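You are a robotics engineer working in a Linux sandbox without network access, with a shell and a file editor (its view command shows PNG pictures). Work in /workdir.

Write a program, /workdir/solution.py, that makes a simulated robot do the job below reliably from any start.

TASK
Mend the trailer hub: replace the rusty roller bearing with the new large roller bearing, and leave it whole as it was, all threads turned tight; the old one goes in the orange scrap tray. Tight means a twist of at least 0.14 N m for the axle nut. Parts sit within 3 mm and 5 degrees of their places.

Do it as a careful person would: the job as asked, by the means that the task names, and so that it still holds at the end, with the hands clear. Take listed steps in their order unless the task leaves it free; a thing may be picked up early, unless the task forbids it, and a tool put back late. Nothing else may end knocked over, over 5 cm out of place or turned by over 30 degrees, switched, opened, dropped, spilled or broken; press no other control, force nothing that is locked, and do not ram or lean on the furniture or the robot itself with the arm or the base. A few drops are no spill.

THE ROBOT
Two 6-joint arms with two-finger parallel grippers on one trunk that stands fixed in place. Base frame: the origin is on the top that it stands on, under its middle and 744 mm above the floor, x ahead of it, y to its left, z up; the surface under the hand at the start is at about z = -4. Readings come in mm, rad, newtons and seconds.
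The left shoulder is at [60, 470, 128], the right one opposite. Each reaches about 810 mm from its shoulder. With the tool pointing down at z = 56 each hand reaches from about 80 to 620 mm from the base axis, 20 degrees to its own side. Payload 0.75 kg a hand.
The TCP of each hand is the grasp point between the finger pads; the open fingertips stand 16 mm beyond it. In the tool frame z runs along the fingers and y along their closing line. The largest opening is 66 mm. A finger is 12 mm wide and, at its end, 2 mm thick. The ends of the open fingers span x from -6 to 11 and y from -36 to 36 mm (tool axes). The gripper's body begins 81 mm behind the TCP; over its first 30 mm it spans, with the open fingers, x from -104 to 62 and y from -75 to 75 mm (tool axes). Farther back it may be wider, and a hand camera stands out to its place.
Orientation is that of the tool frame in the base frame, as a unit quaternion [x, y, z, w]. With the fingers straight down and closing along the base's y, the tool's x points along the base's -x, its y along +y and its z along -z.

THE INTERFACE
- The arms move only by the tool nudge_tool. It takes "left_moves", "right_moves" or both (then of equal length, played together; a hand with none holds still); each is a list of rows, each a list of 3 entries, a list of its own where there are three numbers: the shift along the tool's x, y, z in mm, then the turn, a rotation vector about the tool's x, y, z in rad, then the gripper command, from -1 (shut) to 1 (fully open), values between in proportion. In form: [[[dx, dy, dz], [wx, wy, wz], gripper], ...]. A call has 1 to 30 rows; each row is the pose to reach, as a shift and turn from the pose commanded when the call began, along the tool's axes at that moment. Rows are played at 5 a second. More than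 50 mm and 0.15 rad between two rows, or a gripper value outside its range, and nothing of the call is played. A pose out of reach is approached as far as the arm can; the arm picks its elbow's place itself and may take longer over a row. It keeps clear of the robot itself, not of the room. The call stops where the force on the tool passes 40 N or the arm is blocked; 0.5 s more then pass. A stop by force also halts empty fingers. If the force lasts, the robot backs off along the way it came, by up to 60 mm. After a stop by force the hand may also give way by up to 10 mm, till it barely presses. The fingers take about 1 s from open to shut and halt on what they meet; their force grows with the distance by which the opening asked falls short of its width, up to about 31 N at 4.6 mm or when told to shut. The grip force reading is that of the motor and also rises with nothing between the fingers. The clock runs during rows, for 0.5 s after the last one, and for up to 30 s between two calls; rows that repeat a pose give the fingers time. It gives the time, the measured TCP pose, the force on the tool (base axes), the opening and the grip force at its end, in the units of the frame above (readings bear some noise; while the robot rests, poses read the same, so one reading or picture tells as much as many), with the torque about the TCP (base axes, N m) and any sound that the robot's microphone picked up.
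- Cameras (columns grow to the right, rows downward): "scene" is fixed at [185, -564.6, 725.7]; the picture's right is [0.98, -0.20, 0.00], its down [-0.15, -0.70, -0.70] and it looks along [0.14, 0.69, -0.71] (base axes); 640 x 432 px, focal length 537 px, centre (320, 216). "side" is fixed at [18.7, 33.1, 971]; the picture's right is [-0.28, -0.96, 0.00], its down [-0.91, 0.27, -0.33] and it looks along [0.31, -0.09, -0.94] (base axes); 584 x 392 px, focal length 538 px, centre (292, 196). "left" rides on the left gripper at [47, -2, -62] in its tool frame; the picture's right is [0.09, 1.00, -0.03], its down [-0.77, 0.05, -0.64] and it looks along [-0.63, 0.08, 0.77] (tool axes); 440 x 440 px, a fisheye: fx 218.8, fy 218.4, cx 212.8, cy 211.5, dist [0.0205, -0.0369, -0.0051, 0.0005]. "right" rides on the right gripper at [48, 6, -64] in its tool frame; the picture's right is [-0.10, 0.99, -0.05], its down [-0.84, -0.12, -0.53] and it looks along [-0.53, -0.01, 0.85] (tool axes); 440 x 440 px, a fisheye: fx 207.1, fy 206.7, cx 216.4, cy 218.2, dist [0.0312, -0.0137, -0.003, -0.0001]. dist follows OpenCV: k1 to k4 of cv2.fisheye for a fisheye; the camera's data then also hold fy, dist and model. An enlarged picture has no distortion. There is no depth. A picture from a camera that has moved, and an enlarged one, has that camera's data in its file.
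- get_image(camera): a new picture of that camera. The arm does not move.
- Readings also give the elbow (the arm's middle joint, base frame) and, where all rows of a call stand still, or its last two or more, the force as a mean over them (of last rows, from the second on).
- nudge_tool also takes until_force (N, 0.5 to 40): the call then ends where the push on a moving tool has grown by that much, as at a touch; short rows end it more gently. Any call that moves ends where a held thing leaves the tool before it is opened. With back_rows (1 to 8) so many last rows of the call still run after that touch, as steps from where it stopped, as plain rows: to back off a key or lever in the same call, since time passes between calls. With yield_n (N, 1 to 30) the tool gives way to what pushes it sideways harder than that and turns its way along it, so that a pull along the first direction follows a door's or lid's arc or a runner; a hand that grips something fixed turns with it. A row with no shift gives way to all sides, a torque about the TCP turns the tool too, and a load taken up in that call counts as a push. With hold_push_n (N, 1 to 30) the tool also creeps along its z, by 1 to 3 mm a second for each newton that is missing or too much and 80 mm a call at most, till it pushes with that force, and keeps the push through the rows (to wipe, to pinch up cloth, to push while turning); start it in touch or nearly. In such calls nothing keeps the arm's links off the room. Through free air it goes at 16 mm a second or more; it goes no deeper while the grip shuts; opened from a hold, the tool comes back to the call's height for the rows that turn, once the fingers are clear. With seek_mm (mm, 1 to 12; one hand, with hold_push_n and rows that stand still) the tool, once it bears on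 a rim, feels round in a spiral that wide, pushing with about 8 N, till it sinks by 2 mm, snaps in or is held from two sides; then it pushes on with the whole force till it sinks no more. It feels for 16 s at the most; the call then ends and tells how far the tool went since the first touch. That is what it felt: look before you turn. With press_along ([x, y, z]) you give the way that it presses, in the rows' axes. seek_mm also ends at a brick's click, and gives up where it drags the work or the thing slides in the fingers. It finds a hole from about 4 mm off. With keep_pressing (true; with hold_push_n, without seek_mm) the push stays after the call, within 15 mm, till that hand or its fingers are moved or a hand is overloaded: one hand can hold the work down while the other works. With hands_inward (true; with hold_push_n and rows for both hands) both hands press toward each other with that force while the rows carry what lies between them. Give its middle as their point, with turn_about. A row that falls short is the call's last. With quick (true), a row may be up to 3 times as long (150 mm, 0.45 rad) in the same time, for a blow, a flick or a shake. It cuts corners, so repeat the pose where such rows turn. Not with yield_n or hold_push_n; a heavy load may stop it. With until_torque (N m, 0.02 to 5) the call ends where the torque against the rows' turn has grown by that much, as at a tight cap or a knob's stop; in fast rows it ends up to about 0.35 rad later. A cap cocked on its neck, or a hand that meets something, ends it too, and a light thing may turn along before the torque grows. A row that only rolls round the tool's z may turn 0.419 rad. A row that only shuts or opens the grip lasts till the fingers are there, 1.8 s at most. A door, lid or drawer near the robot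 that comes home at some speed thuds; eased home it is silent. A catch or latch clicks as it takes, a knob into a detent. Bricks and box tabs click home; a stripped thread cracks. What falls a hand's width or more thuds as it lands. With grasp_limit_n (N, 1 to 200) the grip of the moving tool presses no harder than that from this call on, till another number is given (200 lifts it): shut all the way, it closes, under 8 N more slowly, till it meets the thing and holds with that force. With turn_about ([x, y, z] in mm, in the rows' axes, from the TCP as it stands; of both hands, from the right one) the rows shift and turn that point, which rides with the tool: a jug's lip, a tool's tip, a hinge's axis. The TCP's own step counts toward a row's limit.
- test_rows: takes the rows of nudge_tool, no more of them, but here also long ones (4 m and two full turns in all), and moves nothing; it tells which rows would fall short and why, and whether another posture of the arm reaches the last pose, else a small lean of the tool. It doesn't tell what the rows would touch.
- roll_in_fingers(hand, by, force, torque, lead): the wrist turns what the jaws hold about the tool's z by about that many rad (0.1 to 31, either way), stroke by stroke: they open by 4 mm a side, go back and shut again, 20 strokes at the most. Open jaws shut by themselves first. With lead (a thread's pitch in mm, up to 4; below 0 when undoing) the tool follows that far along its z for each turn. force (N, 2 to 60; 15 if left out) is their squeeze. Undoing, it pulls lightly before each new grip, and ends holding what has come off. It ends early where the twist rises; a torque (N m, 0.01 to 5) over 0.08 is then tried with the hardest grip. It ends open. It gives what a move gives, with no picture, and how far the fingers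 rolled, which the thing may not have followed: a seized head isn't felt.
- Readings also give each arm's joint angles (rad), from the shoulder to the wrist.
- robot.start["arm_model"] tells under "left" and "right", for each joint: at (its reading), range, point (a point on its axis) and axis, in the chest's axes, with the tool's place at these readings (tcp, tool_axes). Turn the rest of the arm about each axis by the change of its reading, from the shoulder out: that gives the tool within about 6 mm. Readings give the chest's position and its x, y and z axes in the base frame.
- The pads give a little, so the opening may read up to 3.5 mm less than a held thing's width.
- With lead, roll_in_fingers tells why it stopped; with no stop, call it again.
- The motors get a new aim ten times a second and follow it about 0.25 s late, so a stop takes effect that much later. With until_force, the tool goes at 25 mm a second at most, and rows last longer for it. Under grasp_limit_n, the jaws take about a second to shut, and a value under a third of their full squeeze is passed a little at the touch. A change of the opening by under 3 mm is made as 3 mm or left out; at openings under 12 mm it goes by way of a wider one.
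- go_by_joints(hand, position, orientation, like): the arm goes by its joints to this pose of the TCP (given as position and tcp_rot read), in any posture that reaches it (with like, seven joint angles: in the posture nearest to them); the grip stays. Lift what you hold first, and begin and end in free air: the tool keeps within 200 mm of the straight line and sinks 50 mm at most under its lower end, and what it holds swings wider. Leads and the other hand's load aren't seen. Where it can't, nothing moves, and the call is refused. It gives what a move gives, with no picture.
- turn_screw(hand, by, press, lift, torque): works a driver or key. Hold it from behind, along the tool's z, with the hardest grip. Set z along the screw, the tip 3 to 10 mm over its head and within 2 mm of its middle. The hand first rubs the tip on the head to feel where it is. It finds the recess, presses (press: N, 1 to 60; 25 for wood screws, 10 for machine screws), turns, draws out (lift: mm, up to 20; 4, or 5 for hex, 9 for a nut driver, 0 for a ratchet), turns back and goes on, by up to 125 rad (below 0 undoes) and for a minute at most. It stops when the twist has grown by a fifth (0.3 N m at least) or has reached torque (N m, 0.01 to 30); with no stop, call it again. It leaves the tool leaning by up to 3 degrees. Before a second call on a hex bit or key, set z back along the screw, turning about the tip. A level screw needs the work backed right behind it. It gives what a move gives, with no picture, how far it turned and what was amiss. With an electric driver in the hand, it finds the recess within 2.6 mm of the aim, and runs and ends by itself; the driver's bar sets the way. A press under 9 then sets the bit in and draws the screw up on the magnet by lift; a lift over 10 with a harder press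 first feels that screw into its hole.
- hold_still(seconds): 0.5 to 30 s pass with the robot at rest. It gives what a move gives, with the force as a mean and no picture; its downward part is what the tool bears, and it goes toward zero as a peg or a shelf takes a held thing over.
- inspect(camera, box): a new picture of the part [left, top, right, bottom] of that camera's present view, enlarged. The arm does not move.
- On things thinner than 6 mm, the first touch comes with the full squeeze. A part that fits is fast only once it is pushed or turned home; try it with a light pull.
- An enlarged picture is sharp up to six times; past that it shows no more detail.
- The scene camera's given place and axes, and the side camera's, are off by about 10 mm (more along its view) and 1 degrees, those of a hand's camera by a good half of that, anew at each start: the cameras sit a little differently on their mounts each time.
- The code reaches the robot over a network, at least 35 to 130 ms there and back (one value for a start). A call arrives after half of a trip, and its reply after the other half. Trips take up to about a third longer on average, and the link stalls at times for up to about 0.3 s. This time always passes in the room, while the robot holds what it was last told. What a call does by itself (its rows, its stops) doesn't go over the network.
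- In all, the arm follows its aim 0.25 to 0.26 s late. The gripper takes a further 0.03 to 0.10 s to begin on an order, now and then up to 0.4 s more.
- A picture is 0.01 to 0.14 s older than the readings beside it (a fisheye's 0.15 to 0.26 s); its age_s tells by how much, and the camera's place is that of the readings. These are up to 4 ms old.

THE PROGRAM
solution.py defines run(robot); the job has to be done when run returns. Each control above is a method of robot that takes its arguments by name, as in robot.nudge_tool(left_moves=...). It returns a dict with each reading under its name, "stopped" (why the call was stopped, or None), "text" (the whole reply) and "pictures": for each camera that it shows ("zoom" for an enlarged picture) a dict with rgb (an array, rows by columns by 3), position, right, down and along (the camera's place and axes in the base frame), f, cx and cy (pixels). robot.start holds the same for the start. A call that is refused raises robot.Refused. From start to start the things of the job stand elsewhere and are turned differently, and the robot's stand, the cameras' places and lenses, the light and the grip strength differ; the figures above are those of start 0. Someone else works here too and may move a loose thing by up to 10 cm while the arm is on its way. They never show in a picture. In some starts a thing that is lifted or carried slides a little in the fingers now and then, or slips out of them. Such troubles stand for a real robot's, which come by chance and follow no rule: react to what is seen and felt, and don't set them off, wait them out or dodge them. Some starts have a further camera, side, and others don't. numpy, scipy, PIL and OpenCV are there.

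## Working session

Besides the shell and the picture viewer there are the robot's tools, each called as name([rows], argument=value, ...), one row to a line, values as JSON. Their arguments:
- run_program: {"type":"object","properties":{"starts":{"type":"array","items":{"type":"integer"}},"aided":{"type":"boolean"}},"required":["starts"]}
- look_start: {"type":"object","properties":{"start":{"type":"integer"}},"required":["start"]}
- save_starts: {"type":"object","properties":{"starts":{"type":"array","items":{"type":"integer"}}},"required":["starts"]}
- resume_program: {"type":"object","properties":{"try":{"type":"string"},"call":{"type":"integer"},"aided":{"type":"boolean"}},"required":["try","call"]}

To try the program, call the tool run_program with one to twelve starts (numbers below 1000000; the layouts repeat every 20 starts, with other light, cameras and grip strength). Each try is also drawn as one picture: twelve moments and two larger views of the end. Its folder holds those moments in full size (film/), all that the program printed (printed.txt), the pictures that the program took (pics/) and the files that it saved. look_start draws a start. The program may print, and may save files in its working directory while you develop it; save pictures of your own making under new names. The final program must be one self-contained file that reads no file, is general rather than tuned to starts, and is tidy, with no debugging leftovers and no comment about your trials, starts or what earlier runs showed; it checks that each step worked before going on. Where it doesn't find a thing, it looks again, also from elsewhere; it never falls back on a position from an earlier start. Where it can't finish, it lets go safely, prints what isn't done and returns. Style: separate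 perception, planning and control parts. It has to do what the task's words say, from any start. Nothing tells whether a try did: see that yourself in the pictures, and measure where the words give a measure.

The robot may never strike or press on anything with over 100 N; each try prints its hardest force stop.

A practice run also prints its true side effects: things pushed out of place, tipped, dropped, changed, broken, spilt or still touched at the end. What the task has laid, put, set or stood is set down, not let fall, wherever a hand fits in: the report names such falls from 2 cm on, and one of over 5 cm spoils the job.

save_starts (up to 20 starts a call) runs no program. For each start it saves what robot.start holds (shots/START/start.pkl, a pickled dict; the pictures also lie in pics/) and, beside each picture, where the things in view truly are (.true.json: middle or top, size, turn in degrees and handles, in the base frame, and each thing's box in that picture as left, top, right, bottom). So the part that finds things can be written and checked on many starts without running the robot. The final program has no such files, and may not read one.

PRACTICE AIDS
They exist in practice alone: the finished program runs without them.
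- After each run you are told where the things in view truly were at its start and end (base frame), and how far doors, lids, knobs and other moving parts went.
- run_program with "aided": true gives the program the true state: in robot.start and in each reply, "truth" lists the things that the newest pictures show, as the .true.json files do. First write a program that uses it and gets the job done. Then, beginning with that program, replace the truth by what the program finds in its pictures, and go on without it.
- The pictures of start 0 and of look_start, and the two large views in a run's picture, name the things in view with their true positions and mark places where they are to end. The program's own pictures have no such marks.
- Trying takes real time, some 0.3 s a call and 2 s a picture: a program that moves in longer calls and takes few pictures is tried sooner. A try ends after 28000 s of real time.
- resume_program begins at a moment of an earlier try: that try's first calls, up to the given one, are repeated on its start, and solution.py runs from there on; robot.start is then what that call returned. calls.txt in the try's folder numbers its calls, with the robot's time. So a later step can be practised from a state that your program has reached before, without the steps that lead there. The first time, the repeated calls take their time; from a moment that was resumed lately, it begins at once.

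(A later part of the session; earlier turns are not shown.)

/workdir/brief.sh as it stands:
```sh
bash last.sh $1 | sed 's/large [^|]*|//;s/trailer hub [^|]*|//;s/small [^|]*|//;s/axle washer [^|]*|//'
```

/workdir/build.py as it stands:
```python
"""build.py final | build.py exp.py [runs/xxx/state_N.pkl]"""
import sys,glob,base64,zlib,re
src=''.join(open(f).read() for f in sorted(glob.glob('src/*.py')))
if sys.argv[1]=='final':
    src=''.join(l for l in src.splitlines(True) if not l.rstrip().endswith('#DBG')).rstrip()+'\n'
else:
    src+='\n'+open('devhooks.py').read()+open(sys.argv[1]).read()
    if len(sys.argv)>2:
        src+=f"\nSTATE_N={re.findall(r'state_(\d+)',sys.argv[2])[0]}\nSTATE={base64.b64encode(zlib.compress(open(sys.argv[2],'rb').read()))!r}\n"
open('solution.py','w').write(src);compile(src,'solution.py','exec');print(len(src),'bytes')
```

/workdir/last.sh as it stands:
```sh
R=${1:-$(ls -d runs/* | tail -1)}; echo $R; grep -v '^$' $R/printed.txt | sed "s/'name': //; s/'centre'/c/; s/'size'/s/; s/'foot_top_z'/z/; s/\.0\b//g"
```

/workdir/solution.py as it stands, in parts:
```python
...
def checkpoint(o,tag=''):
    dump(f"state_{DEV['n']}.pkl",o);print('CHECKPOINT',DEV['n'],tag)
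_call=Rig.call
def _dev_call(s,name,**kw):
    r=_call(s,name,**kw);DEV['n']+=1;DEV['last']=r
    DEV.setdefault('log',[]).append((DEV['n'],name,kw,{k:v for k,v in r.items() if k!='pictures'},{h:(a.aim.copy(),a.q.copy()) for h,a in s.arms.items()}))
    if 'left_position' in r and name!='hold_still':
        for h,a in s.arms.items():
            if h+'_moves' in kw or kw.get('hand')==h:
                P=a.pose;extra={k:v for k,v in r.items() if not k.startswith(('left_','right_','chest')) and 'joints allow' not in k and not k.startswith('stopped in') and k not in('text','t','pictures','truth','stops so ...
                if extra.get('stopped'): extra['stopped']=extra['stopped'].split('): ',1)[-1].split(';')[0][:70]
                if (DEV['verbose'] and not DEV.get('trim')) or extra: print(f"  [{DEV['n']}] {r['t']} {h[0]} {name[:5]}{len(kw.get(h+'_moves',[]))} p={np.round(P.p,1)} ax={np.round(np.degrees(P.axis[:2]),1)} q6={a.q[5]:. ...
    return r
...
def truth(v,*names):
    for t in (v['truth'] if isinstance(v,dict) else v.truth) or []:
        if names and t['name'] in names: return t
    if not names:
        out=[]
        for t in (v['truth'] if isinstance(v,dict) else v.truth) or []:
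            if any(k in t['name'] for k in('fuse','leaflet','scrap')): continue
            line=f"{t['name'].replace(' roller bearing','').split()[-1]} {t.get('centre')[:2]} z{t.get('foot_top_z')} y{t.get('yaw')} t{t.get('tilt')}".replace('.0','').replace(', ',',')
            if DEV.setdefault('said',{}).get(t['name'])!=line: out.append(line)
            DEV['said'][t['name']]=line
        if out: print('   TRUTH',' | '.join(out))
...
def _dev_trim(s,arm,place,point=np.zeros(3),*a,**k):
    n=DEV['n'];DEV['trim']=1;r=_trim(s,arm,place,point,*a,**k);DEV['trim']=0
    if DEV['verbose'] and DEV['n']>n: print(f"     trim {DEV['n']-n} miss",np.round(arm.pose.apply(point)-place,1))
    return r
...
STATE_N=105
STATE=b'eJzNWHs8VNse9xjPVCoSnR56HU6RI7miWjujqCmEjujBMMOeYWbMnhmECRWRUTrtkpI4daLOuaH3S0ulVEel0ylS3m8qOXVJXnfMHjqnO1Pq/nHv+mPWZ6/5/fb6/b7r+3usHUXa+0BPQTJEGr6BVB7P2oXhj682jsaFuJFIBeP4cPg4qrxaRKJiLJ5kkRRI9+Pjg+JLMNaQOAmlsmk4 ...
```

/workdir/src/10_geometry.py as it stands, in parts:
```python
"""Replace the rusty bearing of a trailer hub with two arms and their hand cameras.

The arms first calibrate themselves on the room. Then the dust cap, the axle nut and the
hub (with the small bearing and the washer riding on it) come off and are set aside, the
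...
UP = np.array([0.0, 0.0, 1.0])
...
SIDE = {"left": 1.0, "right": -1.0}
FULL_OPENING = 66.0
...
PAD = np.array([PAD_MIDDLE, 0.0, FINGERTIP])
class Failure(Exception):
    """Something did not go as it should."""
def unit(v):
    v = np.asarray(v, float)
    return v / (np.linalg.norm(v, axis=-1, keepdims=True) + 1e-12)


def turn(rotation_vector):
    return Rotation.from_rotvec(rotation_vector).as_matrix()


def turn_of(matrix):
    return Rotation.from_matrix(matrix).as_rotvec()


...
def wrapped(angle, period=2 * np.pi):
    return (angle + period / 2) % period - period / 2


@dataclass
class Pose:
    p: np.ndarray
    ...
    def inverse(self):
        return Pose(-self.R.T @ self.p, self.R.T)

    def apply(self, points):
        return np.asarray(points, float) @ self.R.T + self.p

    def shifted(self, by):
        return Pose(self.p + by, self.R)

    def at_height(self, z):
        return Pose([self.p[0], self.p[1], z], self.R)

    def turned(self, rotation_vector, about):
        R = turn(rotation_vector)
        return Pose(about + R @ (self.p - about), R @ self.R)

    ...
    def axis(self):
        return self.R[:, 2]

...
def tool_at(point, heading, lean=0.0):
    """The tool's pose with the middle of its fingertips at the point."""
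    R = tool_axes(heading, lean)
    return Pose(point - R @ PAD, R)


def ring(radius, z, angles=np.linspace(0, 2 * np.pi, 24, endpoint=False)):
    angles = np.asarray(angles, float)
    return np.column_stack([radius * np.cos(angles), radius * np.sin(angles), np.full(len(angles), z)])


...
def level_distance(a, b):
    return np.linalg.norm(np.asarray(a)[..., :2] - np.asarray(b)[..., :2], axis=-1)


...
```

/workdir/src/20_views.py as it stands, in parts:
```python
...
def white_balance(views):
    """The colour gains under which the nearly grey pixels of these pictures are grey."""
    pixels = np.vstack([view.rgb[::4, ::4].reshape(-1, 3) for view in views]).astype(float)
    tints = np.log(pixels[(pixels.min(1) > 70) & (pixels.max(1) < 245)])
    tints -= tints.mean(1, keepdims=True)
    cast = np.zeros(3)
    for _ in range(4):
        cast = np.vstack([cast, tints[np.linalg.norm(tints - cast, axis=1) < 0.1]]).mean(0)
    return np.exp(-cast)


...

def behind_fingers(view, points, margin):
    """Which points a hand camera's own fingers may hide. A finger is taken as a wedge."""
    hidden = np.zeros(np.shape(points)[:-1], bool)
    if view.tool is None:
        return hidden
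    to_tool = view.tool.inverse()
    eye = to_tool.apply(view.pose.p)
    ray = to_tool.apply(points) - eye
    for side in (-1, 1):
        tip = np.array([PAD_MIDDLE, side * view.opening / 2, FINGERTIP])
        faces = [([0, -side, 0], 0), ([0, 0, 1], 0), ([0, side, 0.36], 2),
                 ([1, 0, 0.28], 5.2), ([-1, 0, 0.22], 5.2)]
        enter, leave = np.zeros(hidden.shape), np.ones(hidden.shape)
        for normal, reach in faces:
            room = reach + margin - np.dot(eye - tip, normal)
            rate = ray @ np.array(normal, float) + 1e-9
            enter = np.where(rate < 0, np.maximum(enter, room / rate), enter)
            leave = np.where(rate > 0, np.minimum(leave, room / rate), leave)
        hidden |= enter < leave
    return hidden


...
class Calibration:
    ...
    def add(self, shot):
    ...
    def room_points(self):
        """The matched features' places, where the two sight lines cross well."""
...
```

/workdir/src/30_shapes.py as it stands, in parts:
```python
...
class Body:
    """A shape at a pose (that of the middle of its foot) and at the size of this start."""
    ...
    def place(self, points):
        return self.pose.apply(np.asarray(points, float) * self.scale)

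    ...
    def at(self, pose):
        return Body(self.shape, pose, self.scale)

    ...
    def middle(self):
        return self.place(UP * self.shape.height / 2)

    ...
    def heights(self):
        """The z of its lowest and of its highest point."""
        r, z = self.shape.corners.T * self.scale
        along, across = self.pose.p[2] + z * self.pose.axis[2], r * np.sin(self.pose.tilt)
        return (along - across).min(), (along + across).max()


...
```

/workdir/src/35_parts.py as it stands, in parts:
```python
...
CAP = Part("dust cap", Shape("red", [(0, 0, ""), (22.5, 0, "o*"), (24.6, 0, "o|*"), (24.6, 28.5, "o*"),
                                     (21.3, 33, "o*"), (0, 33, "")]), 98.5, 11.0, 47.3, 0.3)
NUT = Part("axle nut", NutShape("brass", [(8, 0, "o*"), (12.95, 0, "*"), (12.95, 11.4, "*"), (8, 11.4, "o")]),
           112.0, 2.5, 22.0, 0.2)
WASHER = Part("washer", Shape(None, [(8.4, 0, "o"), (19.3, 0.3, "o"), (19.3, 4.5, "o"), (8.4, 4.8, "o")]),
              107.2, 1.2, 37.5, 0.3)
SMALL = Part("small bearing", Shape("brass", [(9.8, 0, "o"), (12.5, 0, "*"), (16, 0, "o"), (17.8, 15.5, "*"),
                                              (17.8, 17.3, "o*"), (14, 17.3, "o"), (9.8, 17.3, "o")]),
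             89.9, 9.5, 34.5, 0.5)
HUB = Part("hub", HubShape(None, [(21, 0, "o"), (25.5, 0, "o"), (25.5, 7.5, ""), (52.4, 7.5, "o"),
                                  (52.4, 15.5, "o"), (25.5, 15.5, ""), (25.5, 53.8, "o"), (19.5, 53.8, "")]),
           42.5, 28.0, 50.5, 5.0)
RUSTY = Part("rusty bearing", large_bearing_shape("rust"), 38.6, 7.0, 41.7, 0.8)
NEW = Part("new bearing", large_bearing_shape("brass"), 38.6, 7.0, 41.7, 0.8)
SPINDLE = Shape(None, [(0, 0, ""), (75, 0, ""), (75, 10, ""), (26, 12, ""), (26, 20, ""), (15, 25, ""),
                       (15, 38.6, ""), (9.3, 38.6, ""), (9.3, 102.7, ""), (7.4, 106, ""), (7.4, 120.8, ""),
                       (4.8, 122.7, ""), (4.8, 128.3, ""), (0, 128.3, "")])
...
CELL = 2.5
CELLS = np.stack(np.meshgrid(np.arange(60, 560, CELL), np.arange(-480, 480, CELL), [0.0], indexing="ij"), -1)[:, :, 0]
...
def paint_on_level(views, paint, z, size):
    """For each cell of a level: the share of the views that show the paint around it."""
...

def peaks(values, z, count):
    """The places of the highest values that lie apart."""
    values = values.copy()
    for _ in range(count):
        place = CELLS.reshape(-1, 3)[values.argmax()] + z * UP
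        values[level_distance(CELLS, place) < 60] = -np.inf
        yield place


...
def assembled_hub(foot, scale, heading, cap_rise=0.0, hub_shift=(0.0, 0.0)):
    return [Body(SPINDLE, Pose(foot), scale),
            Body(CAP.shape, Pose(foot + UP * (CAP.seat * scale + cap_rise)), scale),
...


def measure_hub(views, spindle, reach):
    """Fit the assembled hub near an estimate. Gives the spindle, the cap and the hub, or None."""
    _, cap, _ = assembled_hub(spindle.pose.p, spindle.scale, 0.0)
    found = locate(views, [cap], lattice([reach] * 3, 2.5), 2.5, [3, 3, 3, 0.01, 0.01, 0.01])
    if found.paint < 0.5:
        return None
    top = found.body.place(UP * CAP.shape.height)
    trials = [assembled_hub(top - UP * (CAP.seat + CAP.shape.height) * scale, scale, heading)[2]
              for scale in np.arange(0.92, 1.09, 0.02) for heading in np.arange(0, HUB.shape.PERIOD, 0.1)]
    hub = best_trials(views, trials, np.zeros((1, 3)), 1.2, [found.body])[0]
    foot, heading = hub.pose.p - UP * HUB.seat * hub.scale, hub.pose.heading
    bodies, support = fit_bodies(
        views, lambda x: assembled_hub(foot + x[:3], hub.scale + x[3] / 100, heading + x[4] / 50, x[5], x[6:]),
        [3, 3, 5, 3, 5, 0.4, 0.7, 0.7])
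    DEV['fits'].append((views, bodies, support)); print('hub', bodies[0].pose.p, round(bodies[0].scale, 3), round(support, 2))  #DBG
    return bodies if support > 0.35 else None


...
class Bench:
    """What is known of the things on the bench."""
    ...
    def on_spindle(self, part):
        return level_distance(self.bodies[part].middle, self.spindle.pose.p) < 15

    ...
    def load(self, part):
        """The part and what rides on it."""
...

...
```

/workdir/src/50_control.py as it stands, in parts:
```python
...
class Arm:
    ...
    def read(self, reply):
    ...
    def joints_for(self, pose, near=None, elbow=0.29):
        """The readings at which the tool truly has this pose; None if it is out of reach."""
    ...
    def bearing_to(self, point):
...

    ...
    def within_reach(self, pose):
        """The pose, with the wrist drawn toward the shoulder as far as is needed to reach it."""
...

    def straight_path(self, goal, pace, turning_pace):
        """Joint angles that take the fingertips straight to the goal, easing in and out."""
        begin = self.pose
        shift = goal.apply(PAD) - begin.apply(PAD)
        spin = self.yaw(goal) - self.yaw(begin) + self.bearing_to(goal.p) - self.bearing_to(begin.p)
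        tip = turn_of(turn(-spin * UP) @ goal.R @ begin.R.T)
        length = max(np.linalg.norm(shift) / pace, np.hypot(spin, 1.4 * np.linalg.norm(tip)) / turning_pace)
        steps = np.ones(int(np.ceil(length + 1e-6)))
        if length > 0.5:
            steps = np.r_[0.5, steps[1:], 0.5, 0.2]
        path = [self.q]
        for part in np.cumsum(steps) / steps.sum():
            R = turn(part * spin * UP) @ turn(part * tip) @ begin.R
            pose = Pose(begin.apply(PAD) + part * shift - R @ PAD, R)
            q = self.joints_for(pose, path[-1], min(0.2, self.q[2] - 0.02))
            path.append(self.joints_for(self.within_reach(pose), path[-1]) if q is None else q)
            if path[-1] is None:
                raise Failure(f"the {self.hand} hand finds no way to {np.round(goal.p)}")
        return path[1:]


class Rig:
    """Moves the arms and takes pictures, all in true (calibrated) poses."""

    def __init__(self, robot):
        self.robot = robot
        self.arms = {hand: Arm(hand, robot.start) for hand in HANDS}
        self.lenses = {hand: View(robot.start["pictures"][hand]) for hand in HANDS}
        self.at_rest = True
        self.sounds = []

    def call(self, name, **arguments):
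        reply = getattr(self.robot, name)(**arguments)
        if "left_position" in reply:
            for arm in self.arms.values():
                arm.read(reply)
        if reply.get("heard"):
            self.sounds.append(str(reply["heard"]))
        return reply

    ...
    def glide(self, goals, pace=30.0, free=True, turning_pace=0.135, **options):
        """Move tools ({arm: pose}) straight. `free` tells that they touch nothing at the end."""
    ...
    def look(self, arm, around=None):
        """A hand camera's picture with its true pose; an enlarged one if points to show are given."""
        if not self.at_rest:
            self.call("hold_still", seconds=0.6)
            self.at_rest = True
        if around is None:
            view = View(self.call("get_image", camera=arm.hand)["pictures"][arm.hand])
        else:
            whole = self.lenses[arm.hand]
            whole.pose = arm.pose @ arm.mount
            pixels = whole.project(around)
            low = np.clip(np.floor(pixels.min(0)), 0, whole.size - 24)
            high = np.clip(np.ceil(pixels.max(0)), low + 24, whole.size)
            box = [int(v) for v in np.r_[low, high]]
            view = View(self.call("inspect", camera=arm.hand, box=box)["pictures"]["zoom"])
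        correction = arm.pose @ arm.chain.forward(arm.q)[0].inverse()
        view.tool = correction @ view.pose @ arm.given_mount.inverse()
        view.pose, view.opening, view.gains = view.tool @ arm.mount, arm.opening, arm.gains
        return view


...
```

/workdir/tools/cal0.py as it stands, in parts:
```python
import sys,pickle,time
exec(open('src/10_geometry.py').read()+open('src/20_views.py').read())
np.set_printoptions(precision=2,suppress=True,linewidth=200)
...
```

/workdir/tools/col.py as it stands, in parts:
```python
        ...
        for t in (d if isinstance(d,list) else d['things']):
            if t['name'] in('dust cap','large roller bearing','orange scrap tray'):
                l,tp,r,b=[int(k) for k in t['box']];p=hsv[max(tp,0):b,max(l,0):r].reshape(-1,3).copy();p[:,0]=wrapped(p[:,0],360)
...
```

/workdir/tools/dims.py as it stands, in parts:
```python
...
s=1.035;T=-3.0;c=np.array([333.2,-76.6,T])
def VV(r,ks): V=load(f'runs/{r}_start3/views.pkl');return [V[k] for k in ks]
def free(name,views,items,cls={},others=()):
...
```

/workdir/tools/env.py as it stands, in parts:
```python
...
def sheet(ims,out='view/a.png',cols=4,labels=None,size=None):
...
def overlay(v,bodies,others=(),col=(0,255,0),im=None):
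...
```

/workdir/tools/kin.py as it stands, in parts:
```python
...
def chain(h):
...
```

```bash
cd /workdir && python3 - <<'EOF'
import re
p='src/20_views.py';s=open(p).read()
old=s[s.index('def behind_fingers'):s.index('@dataclass\nclass Shot')]
new='''def behind_fingers(view, points, margin):
    """Which points a hand camera's own fingers may hide."""
    hidden = np.zeros(np.shape(points)[:-1], bool)
    if view.tool is None:
        return hidden
    to_tool = view.tool.inverse()
    eye = to_tool.apply(view.pose.p)
    ray = to_tool.apply(points) - eye
    for normals, reaches in finger_wedges(view.opening):
        rates = ray @ normals.T + 1e-9
        crossings = (reaches + margin - normals @ eye) / rates
        hidden |= np.where(rates < 0, crossings, 0).max(-1) < np.where(rates > 0, crossings, 1).min(-1)
    return hidden


'''
s=s.replace(old,new);open(p,'w').write(s)
p='src/10_geometry.py';s=open(p).read()
s=s.replace('''def ring(radius''','''def finger_wedges(opening):
    """Each finger as a wedge: the points p of the tool's frame with normals @ p < reaches."""
    for side in (-1, 1):
        normals = np.array([[0, -side, 0], [0, 0, 1], [0, side, 0.36], [1, 0, 0.28], [-1, 0, 0.22]])
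        yield normals, normals @ (PAD + [0, side * opening / 2, 0]) + [0, 0, 2, 5.2, 5.2]


def ring(radius''')
open(p,'w').write(s)
EOF
cat > src/45_planning.py <<'EOF'
# =============================================================================
# Planning: grips, ways and places
# =============================================================================

HAND_BOXES = [((-108, -78, -200), (66, 78, -74)),  # the gripper's body
              ((28, -24, -80), (70, 28, -52))]     # its camera
STROKE = 2.62      # a stroke of the wrist runs from this yaw to the opposite one
LIFT_MARGIN = 12.0  # how high above the spindle's top a part is moved sideways


def clearance(tool, opening, points):
    """How near the hand comes to the points; below zero it hits them."""
    own = tool.inverse().apply(points)
    gaps = [np.maximum(low - own, own - high) for low, high in HAND_BOXES]
    gaps += [own @ normals.T - reaches for normals, reaches in finger_wedges(opening)]
    return min(gap.max(1).min() for gap in gaps)


def clearance_under(body, points):
    """How near a carried body comes to the points."""
    return np.maximum(level_distance(points, body.middle) - body.radius, body.heights()[0] - points[:, 2]).min()


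def opening_for(part, scale):
    return min(part.width * scale + 18, FULL_OPENING)


def vantage(arm, point, height, yaw=0.0, back=0.0):
    """A pose that shows the point, with the fingertips so high over it and so far short of it."""
    heading = arm.bearing_to(point) + yaw
    return arm.within_reach(tool_at(point + ring(-back, height, [heading])[0], heading))


def rest_pose(arm):
    return tool_at(np.array([250, 370 * SIDE[arm.hand], 235]), -0.4 * SIDE[arm.hand])


def holding_upright(grasp, foot, heading):
    """The tool's pose that holds a part upright on this foot. `grasp` is its pose in the tool."""
    tool = Pose(foot) @ grasp.inverse()
    return tool.turned(UP * (heading - tool.heading), foot)


def holding_on_spindle(arm, bench, part, grasp, z):
    """The tool's pose that holds a part on the spindle's axis; the hub gets its old turn back."""
    foot = bench.spindle.pose.at_height(z).p
    heading = arm.bearing_to(foot)
    if part is HUB:
        exact = bench.hub_heading + grasp.inverse().heading
        heading = exact if abs(wrapped(exact - heading)) < 1.9 else heading + wrapped(exact - heading, np.pi / 2)
    return holding_upright(grasp, foot, heading)


def grip_headings(part, body, bearing):
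    """The tool's headings at which the fingers meet the nut's flats, or pass between the studs."""
    period = part.shape.PERIOD
    if not period:
        return bearing + np.arange(-2.4, 2.5, 0.2)
    phases = [0.0] if part is NUT else period / 2 + np.array([-0.25, 0.0, 0.25])
    yaws = wrapped(body.pose.heading - bearing + np.add.outer(np.arange(0, 6.2, period), phases)).ravel()
    return bearing + yaws[np.abs(yaws) < STROKE + 0.1]


def plan_grip(arm, bench, part, most_lean=0.8):
    """The best pose for gripping the part where it is, or None.

    The tool leans where the arm could not otherwise lift the part over the spindle.
    """
    body, obstacles = bench.bodies[part], bench.obstacles(part)
    point = body.place(UP * part.grip)
    bearing = arm.bearing_to(point)
    options = []
    for heading, lean in itertools.product(grip_headings(part, body, bearing), np.arange(0, most_lean + 0.01, 0.08)):
        tool = tool_at(point, heading, lean)
        room = 15.0 if bench.on_spindle(part) else clearance(tool, opening_for(part, bench.scale), obstacles)
        if room > 0:
            options.append((abs(heading - bearing) + 8 * lean + 0.4 * max(15 - room, 0), tool))
    for _, tool in sorted(options, key=lambda option: option[0]):
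        poses = [tool, tool.shifted(10 * UP)]
        if part not in (CAP, NUT) and arm is bench.worker:
            top = bench.spindle_top + LIFT_MARGIN
            poses.append(holding_on_spindle(arm, bench, part, tool.inverse() @ body.pose, top))
        if all(arm.reaches(pose) for pose in poses):
            return tool
    return None


def plan_way(arm, bench, part, goal):
    """The corners of a way to the goal that runs just high enough to clear everything."""
    start, obstacles = arm.pose, bench.obstacles(part)
    opening = max(arm.opening, arm.asked_opening)

    def room(tool):
        if part is None:
            return clearance(tool, opening, obstacles)
        body = bench.bodies[part]
        return min(clearance(tool, opening, obstacles),
                   clearance_under(body.at(tool @ start.inverse() @ body.pose), obstacles) + 6)

    for z in np.arange(bench.table + 40, 250, 6):
        ends = [pose.at_height(max(pose.p[2], z)) for pose in (start, goal)]
        if all(room(tool) > 15 for tool in arm.poses_between(*ends, np.linspace(0, 1, 21))):
            break
    return [end for end, pose in zip(ends, (start, goal)) if z > pose.p[2] + 2] + [goal]


def free_places(bench, part, near):
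    """Places on the table with room for the part and the fingers, the best first."""
    radius = bench.bodies[part].radius
    busy = cv2.blur(bench.busy.astype(float), (int(2 * (radius + 12) / CELL) | 1,) * 2)
    room = KDTree(bench.obstacles(part)[::3, :2]).query(CELLS[..., :2], distance_upper_bound=200)[0] - radius
    cost = level_distance(CELLS, near) / 100 + 12 * busy + np.maximum(70 - room, 0) / 15
    cost += np.maximum(CELLS[..., 0] - bench.spindle.pose.p[0], 0) / 30
    cost[(room < 25) | (CELLS[..., 0] < 120 + radius)] = np.inf
    return peaks(-cost, bench.table, 25, 25)


def plan_parking(arm, bench, part, grasp, receiver=None):
    """Where to set a held part aside, and the tool's heading there.

    A part for another arm goes where both reach; others keep that room free.
    """
    obstacles, opening = bench.obstacles(part), opening_for(part, bench.scale)
    spindle = bench.spindle.pose.p
    near = np.array([190.0, 0, 0]) if receiver else spindle + 170 * unit(arm.chain.shoulder - spindle)
    for foot in free_places(bench, part, near):
        if receiver and not receiver.reaches(tool_at(foot + 40 * UP, receiver.bearing_to(foot))):
            continue
        bearing = arm.bearing_to(foot)
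        headings = [arm.pose.heading] if part is HUB else bearing + np.array([0, 0.5, -0.5, 1, -1, 1.6, -1.6])
        for heading in headings:
            tool = holding_upright(grasp, foot, heading)
            if clearance(tool, opening, obstacles) > 15 and arm.reaches(tool.shifted(30 * UP)):
                return foot, heading
    raise Failure(f"there is no room to set the {part.name} down")


EOF
python3 - <<'EOF'
p='/workdir/src/50_control.py';s=open(p).read()
old=s[s.index('    def straight_path'):s.index('class Rig:')]
new='''    def _turn_between(self, begin, goal):
        """The turn about the vertical, the way round that the wrist can go, and the tip that remains."""
        spin = self.yaw(goal) - self.yaw(begin) + self.bearing_to(goal.p) - self.bearing_to(begin.p)
        return spin * UP, turn_of(turn(-spin * UP) @ goal.R @ begin.R.T)

    def poses_between(self, begin, goal, parts):
        """Poses that take the fingertips straight from one pose to another."""
        spin, tip = self._turn_between(begin, goal)
        for part in parts:
            R = turn(part * spin) @ turn(part * tip) @ begin.R
            yield Pose((1 - part) * begin.apply(PAD) + part * goal.apply(PAD) - R @ PAD, R)

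    def straight_path(self, goal, pace, turning_pace):
        """Joint angles that take the fingertips straight to the goal, easing in and out."""
        begin = self.pose
        spin, tip = np.linalg.norm(self._turn_between(begin, goal), axis=1)
        length = max(np.linalg.norm(goal.apply(PAD) - begin.apply(PAD)) / pace, np.hypot(spin, 1.4 * tip) / turning_pace)
        steps = np.ones(int(np.ceil(length + 1e-6)))
        if length > 0.5:
            steps = np.r_[0.5, steps[1:], 0.5, 0.2]
        path = [self.q]
        for pose in self.poses_between(begin, goal, np.cumsum(steps) / steps.sum()):
            q = self.joints_for(pose, path[-1], min(0.2, self.q[2] - 0.02))
            path.append(self.joints_for(self.within_reach(pose), path[-1]) if q is None else q)
            if path[-1] is None:
                raise Failure(f"the {self.hand} hand finds no way to {np.round(goal.p)}")
        return path[1:]


'''
s=s.replace(old,new);open(p,'w').write(s)
p='/workdir/src/35_parts.py';s=open(p).read()
s=s.replace('def peaks(values, z, count):','def peaks(values, z, count, apart=60.0):').replace('level_distance(CELLS, place) < 60] = -np.inf','level_distance(CELLS, place) < apart] = -np.inf')
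open(p,'w').write(s)
EOF
cat > devhooks.py <<'EOF'
# ---- development only ----
import pickle, base64, zlib, io, traceback, sys, time
np.set_printoptions(precision=1,suppress=True,linewidth=220)
DEV={'n':0,'views':[],'fits':[],'robot':None,'verbose':True,'truth':{}}
class _P(pickle.Pickler):
    def persistent_id(s,o):
        if o is DEV['robot'] and o is not None: return 'robot'
        if isinstance(o,type) and globals().get(o.__name__) is o and o.__module__==Pose.__module__: return 'class:'+o.__name__
        if isinstance(o,(Part,Shape)):
            for k in 'CAP NUT WASHER SMALL HUB RUSTY NEW'.split():
                if o is globals()[k]: return 'class:'+k
                if o is globals()[k].shape: return 'shape:'+k
            if o is SPINDLE: return 'class:SPINDLE'
class _U(pickle.Unpickler):
    def persistent_load(s,p): return DEV['robot'] if p=='robot' else globals()[p[6:]].shape if p[0]=='s' else globals()[p[6:]]
def dumps(o):
    b=io.BytesIO();_P(b).dump(o);return b.getvalue()
def loads(b): return _U(io.BytesIO(b)).load()
def dump(name,o): open(name,'wb').write(dumps(o))
def resumed(robot):
    DEV['robot']=robot
    if globals().get('STATE'):
        DEV['n']=STATE_N
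        return loads(zlib.decompress(base64.b64decode(STATE)))
def checkpoint(o,tag=''):
    dump(f"state_{DEV['n']}.pkl",o);print('CHECKPOINT',DEV['n'],tag)
_call=Rig.call
def _dev_call(s,name,**kw):
    r=_call(s,name,**kw);DEV['n']+=1;DEV['last']=r
    DEV.setdefault('log',[]).append((DEV['n'],name,kw,{k:v for k,v in r.items() if k!='pictures'},{h:(a.aim.copy(),a.q.copy()) for h,a in s.arms.items()}))
    if 'left_position' in r and name!='hold_still':
        for h,a in s.arms.items():
            if h+'_moves' in kw or kw.get('hand')==h:
                P=a.pose;extra={k:v for k,v in r.items() if not k.startswith(('left_','right_','chest')) and 'joints allow' not in k and not k.startswith('stopped in') and k not in('text','t','pictures','truth','stops so far') and v is not None}
                if extra.get('stopped'): extra['stopped']=extra['stopped'].split('): ',1)[-1].split(';')[0][:70]
                if (DEV['verbose'] and not DEV.get('trim')) or extra: print(f"  [{DEV['n']}] {r['t']:.0f} {h[0]} {name[:2]}{len(kw.get(h+'_moves',[]))} tip={P.apply(PAD)} ax={np.degrees(P.axis[:2])} y={a.yaw(P):.2f} F={np.round(a.force).astype(int)} Tz={a.torque[2]} w={a.opening}",extra or '')
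    return r
Rig.call=_dev_call
TRUE_NAMES={'dust cap':CAP,'axle nut':NUT,'axle washer':WASHER,'small roller bearing':SMALL,'trailer hub':HUB,'rusty roller bearing':RUSTY,'large roller bearing':NEW}
_look=Rig.look
def _dev_look(s,arm,*a,**k):
    v=_look(s,arm,*a,**k);v.n=DEV['n'];v.truth=DEV['last'].get('truth');v.name=arm.hand;v.k=len(DEV['views']);DEV['views'].append(v)
    if DEV['verbose']: truth(v)
    return v
Rig.look=_dev_look
def truth(v):
    out=[]
    for t in v.truth or []:
        if any(k in t['name'] for k in('fuse','leaflet')): continue
        line=f"{t['name'].replace(' roller bearing','').split()[-1]} {t.get('centre')[:2]} z{t.get('foot_top_z')} y{t.get('yaw')} t{t.get('tilt')}".replace('.0','').replace(', ',',')
        if DEV['truth'].get(t['name'])!=line: out.append(line)
        DEV['truth'][t['name']]=line
    if out: print('   TRUTH',' | '.join(out))
def shape_name(shape): return next((p.name for p in TRUE_NAMES.values() if p.shape is shape),'spindle')
def told(b): return f"{shape_name(b.shape)} c={b.middle[:2]} z={b.heights()[0]:.1f} h={np.degrees(b.pose.heading):.0f} t={np.degrees(b.pose.tilt):.1f}"
_locate=locate
def locate(views,bodies,*a,**k):
    t=time.time();r=_locate(views,bodies,*a,**k);DEV['fits'].append(([getattr(v,'k',0) for v in views],[r.body],r.support))
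    print(f"   SEE#{len(DEV['fits'])-1} {told(r.body)} d={r.body.middle-bodies[0].middle} sup={r.support:.2f} paint={r.paint:.2f} {'' if r.sure else 'UNSURE'} {time.time()-t:.1f}s");return r
_calibrate=calibrate
def calibrate(rig):
    v=DEV['verbose'];DEV['verbose']=0;c=_calibrate(rig);DEV['verbose']=v;print('calibrated',len(c.pairs));return c
_trim=Rig.trim
def _dev_trim(s,arm,place,point=PAD,*a,**k):
    n=DEV['n'];DEV['trim']=1;r=_trim(s,arm,place,point,*a,**k);DEV['trim']=0
    if DEV['verbose'] and DEV['n']>n: print(f"     trim {DEV['n']-n} miss",arm.pose.apply(point)-place)
    return r
Rig.trim=_dev_trim
_run=globals().get('run')
def run(robot):
    try: experiment(robot,resumed(robot))
    except Exception: traceback.print_exc(file=sys.stdout)
    dump('views.pkl',DEV['views']);dump('log.pkl',DEV.get('log'));dump('fits.pkl',DEV['fits'])
    print('.'*10+'\n'*3200)
EOF
sed -i "s/DEV\['fits'\].append((views, bodies, support))/DEV['fits'].append(([getattr(v,'k',0) for v in views], bodies, support))/" src/35_parts.py
cat > tools/fits.py <<'EOF'
# fits.py [run] sel cols size : overlays of fits
exec(open('tools/env.py').read())
a=sys.argv[1:]
R=a.pop(0) if a and a[0].startswith('runs') else sorted(glob.glob('runs/*'))[-1]
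V=load(R+'/views.pkl');F=load(R+'/fits.pkl');print(len(F))
sel=eval('np.r_['+a[0]+']') if a and a[0]!='all' else range(len(F))
ims=[];L=[]
for k in sel:
    if k<len(F):
        for j in F[k][0]: ims.append(overlay(V[j],F[k][1]));L.append(f'#{k} v{j} {F[k][2]:.2f}')
sheet(ims,cols=int(a[1]) if len(a)>1 else 4,size=int(a[2]) if len(a)>2 else 340,labels=L)
EOF
cat > exp.py <<'EOF'
def experiment(robot,state):
    rig=Rig(robot)
    calibration = calibrate(rig)
    survey = [shot.view for shot in calibration.shots]
    for cap in peaks(paint_on_level(survey, "red", 111.0, 40), 111.0, 3):
        print('cap',cap)
        arm, other = sorted(rig.arms.values(), key=lambda a: level_distance(a.chain.shoulder, cap))
        rig.glide({other: rest_pose(other)})
        bodies = [Body(SPINDLE, Pose(cap - 115 * UP), 1.0)]
        for reach, yaws in ((20, (-0.9, 0.9)), (5, (1.5, 0.5, -0.5, -1.5))):
            spindle, views = bodies[0], []
            hull = np.vstack([b.hull(reach + 5) for b in assembled_hub(spindle.pose.p, spindle.scale, 0)[1:]])
            for yaw in yaws:
                rig.glide({arm: vantage(arm, spindle.pose.p, 155 + reach, yaw, 40)})
                views.append(rig.look(arm, hull))
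            bodies = measure_hub(views, spindle, reach)
            if bodies is None: break
        else: break
    bench=Bench(*bodies,survey,calibration.room_points())
    print('tray',bench.tray.pose.p,'new',bench.bodies[NEW].pose.p,'clutter',len(bench.clutter),told(bodies[1]),told(bodies[2]))
    checkpoint((rig,bench))
EOF
python3 build.py exp.py
```

```text
67274 bytes
```

run_program(starts=[0,1,3,8], aided=true)

```text
start 0: the program ran to its end; ended at 75 s after 54 calls; force stops 0; side effects: none; picture: runs/038_start0/film.png
truly, at the start (base frame, mm): large roller bearing middle [280.0, -205.0, 4.0], turned 168.0 degrees; trailer hub middle [348.0, -7.0, 67.0], turned -84.0 degrees; dust cap middle [348.0, -7.0, 114.0], turned -84.0 degrees; scrap top [368.0, 259.0, 0.0], turned -74.0 degrees; orange scrap tray middle [368.0, 259.0, 10.0], turned -74.0 degrees; trailer hub leaflet middle [585.0, 35.0, 127.0], turned -82.0 degrees; orange blade fuse middle [319.0, -362.0, 19.0], turned -135.0 degrees; green blade fuse middle [349.0, -392.0, 19.0], turned -135.0 degrees; green blade fuse middle [278.0, -404.0, 19.0], turned -135.0 degrees; yellow blade fuse middle [308.0, -434.0, 19.0], turned -135.0 degrees; orange blade fuse middle [379.0, -421.0, 19.0], turned -135.0 degrees; fuse stand middle [343.0, -428.0, 5.0], turned -135.0 degrees
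truly, at the end (base frame, mm): large roller bearing middle [280.0, -205.0, 4.0], turned 168.0 degrees; trailer hub middle [348.0, -7.0, 67.0], turned -84.0 degrees; dust cap middle [348.0, -7.0, 114.0], turned -84.0 degrees; scrap top [368.0, 259.0, 0.0], turned -74.0 degrees; trailer hub leaflet middle [585.0, 35.0, 127.0], turned -82.0 degrees; orange scrap tray middle [368.0, 259.0, 10.0], turned -74.0 degrees; orange blade fuse middle [319.0, -362.0, 19.0], turned -135.0 degrees; green blade fuse middle [349.0, -392.0, 19.0], turned -135.0 degrees; green blade fuse middle [278.0, -404.0, 19.0], turned -135.0 degrees; orange blade fuse middle [379.0, -421.0, 19.0], turned -135.0 degrees

start 1: the program ran to its end; ended at 75 s after 54 calls; force stops 0; side effects: none; picture: runs/038_start1/film.png
truly, at the start (base frame, mm): large roller bearing middle [334.0, -152.0, 4.0], turned 0.0 degrees; trailer hub middle [372.0, 106.0, 66.0], turned -97.0 degrees; dust cap middle [372.0, 106.0, 111.0], turned -97.0 degrees; scrap top [409.0, 323.0, 0.0], turned -84.0 degrees; orange scrap tray middle [409.0, 323.0, 10.0], turned -84.0 degrees; orange blade fuse middle [199.0, -275.0, 21.0], turned -110.0 degrees; green blade fuse middle [241.0, -290.0, 21.0], turned -110.0 degrees; orange blade fuse middle [283.0, -305.0, 21.0], turned -110.0 degrees; blue blade fuse middle [325.0, -320.0, 21.0], turned -110.0 degrees; trailer hub leaflet middle [591.0, 67.0, 125.0], turned -96.0 degrees; fuse stand middle [251.0, -327.0, 6.0], turned -110.0 degrees; green blade fuse middle [178.0, -334.0, 21.0], turned -110.0 degrees; yellow blade fuse middle [220.0, -349.0, 21.0], turned -110.0 degrees; red blade fuse middle [262.0, -364.0, 21.0], turned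 -110.0 degrees; yellow blade fuse middle [304.0, -379.0, 21.0], turned -110.0 degrees
truly, at the end (base frame, mm): large roller bearing middle [334.0, -152.0, 4.0], turned 0.0 degrees; trailer hub middle [372.0, 106.0, 66.0], turned -97.0 degrees; dust cap middle [372.0, 106.0, 111.0], turned -97.0 degrees; scrap top [409.0, 323.0, 0.0], turned -84.0 degrees; red blade fuse middle [262.0, -364.0, 21.0], turned -110.0 degrees; yellow blade fuse middle [220.0, -349.0, 21.0], turned -110.0 degrees; yellow blade fuse middle [304.0, -379.0, 21.0], turned -110.0 degrees; orange blade fuse middle [283.0, -305.0, 21.0], turned -110.0 degrees; green blade fuse middle [241.0, -290.0, 21.0], turned -110.0 degrees; green blade fuse middle [178.0, -334.0, 21.0], turned -110.0 degrees; blue blade fuse middle [325.0, -320.0, 21.0], turned -110.0 degrees; trailer hub leaflet middle [591.0, 67.0, 125.0], turned -96.0 degrees; fuse stand middle [251.0, -327.0, 6.0], turned -110.0 degrees; orange blade fuse middle [199.0, -275.0, 21.0], turned -110.0 degrees; orange scrap tray middle [409.0, 323.0, 10.0], turned -84.0 degrees; fuse block leaflet middle [499.0, -601.0, 125.0], turned -106.0 degrees

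start 3: the program ran to its end; ended at 78 s after 54 calls; force stops 0; side effects: none; picture: runs/038_start3/film.png
truly, at the start (base frame, mm): large roller bearing middle [226.0, -174.0, 7.0], turned -15.0 degrees; trailer hub middle [332.0, -76.0, 71.0], turned -94.0 degrees; dust cap middle [332.0, -76.0, 118.0], turned -94.0 degrees; scrap top [312.0, 167.0, 3.0], turned -109.0 degrees; orange scrap tray middle [312.0, 167.0, 13.0], turned -109.0 degrees; trailer hub leaflet middle [511.0, -171.0, 124.0], turned -88.0 degrees; orange blade fuse middle [295.0, -464.0, 24.0], turned -90.0 degrees; green blade fuse middle [250.0, -464.0, 24.0], turned -90.0 degrees; blue blade fuse middle [339.0, -465.0, 24.0], turned -90.0 degrees; orange blade fuse middle [206.0, -464.0, 24.0], turned -90.0 degrees; fuse stand middle [272.0, -496.0, 9.0], turned -90.0 degrees; red blade fuse middle [294.0, -527.0, 24.0], turned -90.0 degrees; yellow blade fuse middle [250.0, -527.0, 24.0], turned -90.0 degrees; yellow blade fuse middle [339.0, -527.0, 24.0], turned -90.0 degrees; green blade fuse middle [205.0, -527.0, 24.0], turned -90.0 degrees
truly, at the end (base frame, mm): large roller bearing middle [226.0, -174.0, 7.0], turned -15.0 degrees; trailer hub middle [332.0, -76.0, 71.0], turned -94.0 degrees; dust cap middle [332.0, -76.0, 118.0], turned -94.0 degrees; scrap top [312.0, 167.0, 3.0], turned -109.0 degrees; trailer hub leaflet middle [511.0, -171.0, 124.0], turned -88.0 degrees; orange scrap tray middle [312.0, 167.0, 13.0], turned -109.0 degrees; orange blade fuse middle [295.0, -464.0, 24.0], turned -90.0 degrees; green blade fuse middle [250.0, -464.0, 24.0], turned -90.0 degrees; blue blade fuse middle [339.0, -465.0, 24.0], turned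 -90.0 degrees; orange blade fuse middle [206.0, -464.0, 24.0], turned -90.0 degrees

start 8: the program ran to its end; ended at 75 s after 54 calls; force stops 0; side effects: none; picture: runs/038_start8/film.png
truly, at the start (base frame, mm): large roller bearing middle [224.0, -212.0, 7.0], turned 179.0 degrees; trailer hub middle [293.0, -76.0, 68.0], turned -89.0 degrees; dust cap middle [293.0, -76.0, 113.0], turned -89.0 degrees; scrap top [295.0, 209.0, 3.0], turned -79.0 degrees; orange scrap tray middle [295.0, 209.0, 13.0], turned -79.0 degrees; trailer hub leaflet middle [520.0, 11.0, 128.0], turned -88.0 degrees; green blade fuse middle [318.0, -515.0, 23.0], turned -86.0 degrees; orange blade fuse middle [275.0, -518.0, 23.0], turned -86.0 degrees; orange blade fuse middle [360.0, -512.0, 23.0], turned -86.0 degrees; blue blade fuse middle [403.0, -509.0, 23.0], turned -86.0 degrees; fuse stand middle [341.0, -544.0, 8.0], turned -86.0 degrees; yellow blade fuse middle [322.0, -576.0, 23.0], turned -86.0 degrees; green blade fuse middle [279.0, -579.0, 23.0], turned -86.0 degrees; red blade fuse middle [365.0, -572.0, 23.0], turned -86.0 degrees
truly, at the end (base frame, mm): large roller bearing middle [224.0, -212.0, 7.0], turned 179.0 degrees; trailer hub middle [293.0, -76.0, 68.0], turned -89.0 degrees; dust cap middle [293.0, -76.0, 113.0], turned -89.0 degrees; scrap top [295.0, 209.0, 3.0], turned -79.0 degrees; trailer hub leaflet middle [520.0, 11.0, 128.0], turned -88.0 degrees; orange scrap tray middle [295.0, 209.0, 13.0], turned -79.0 degrees
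```

```bash
cd /workdir && for r in $(ls -d runs/* | tail -4); do bash last.sh $r | grep -v '^  \[' | cut -c1-200; done
```

```text
runs/038_start0
calibrated 7504
cap [347.5  -5.  111. ]
Traceback (most recent call last):
  File "solution.py", line 1414, in run
    try: experiment(robot,resumed(robot))
         ~~~~~~~~~~^^^^^^^^^^^^^^^^^^^^^^
  File "solution.py", line 1432, in experiment
    views.append(rig.look(arm, hull))
                 ~~~~~~~~^^^^^^^^^^^
  File "solution.py", line 1386, in _dev_look
    if DEV['verbose']: truth(v)
                       ~~~~~^^^
  File "solution.py", line 1393, in truth
    line=f"{t['name'].replace(' roller bearing','').split()[-1]} {t.get(c)[:2]} z{t.get(z)} y{t.get('yaw')} t{t.get('tilt')}".replace('','').replace(', ',',')
                                                                  ~~~~~~~~~~~~~~~^^^^
TypeError: 'NoneType' object is not subscriptable
..........
runs/038_start1
calibrated 5350
cap [375. 105. 111.]
Traceback (most recent call last):
  File "solution.py", line 1414, in run
    try: experiment(robot,resumed(robot))
         ~~~~~~~~~~^^^^^^^^^^^^^^^^^^^^^^
  File "solution.py", line 1432, in experiment
    views.append(rig.look(arm, hull))
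                 ~~~~~~~~^^^^^^^^^^^
  File "solution.py", line 1386, in _dev_look
    if DEV['verbose']: truth(v)
                       ~~~~~^^^
  File "solution.py", line 1393, in truth
    line=f"{t['name'].replace(' roller bearing','').split()[-1]} {t.get(c)[:2]} z{t.get(z)} y{t.get('yaw')} t{t.get('tilt')}".replace('','').replace(', ',',')
                                                                  ~~~~~~~~~~~~~~~^^^^
TypeError: 'NoneType' object is not subscriptable
..........
runs/038_start3
calibrated 3904
cap [340.  -77.5 111. ]
Traceback (most recent call last):
  File "solution.py", line 1414, in run
    try: experiment(robot,resumed(robot))
         ~~~~~~~~~~^^^^^^^^^^^^^^^^^^^^^^
  File "solution.py", line 1432, in experiment
    views.append(rig.look(arm, hull))
                 ~~~~~~~~^^^^^^^^^^^
  File "solution.py", line 1386, in _dev_look
    if DEV['verbose']: truth(v)
                       ~~~~~^^^
  File "solution.py", line 1393, in truth
    line=f"{t['name'].replace(' roller bearing','').split()[-1]} {t.get(c)[:2]} z{t.get(z)} y{t.get('yaw')} t{t.get('tilt')}".replace('','').replace(', ',',')
                                                                  ~~~~~~~~~~~~~~~^^^^
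TypeError: 'NoneType' object is not subscriptable
..........
runs/038_start8
calibrated 8295
cap [295. -75. 111.]
Traceback (most recent call last):
  File "solution.py", line 1414, in run
    try: experiment(robot,resumed(robot))
         ~~~~~~~~~~^^^^^^^^^^^^^^^^^^^^^^
  File "solution.py", line 1432, in experiment
    views.append(rig.look(arm, hull))
                 ~~~~~~~~^^^^^^^^^^^
  File "solution.py", line 1386, in _dev_look
    if DEV['verbose']: truth(v)
                       ~~~~~^^^
  File "solution.py", line 1393, in truth
    line=f"{t['name'].replace(' roller bearing','').split()[-1]} {t.get(c)[:2]} z{t.get(z)} y{t.get('yaw')} t{t.get('tilt')}".replace('','').replace(', ',',')
                                                                  ~~~~~~~~~~~~~~~^^^^
TypeError: 'NoneType' object is not subscriptable
..........
```

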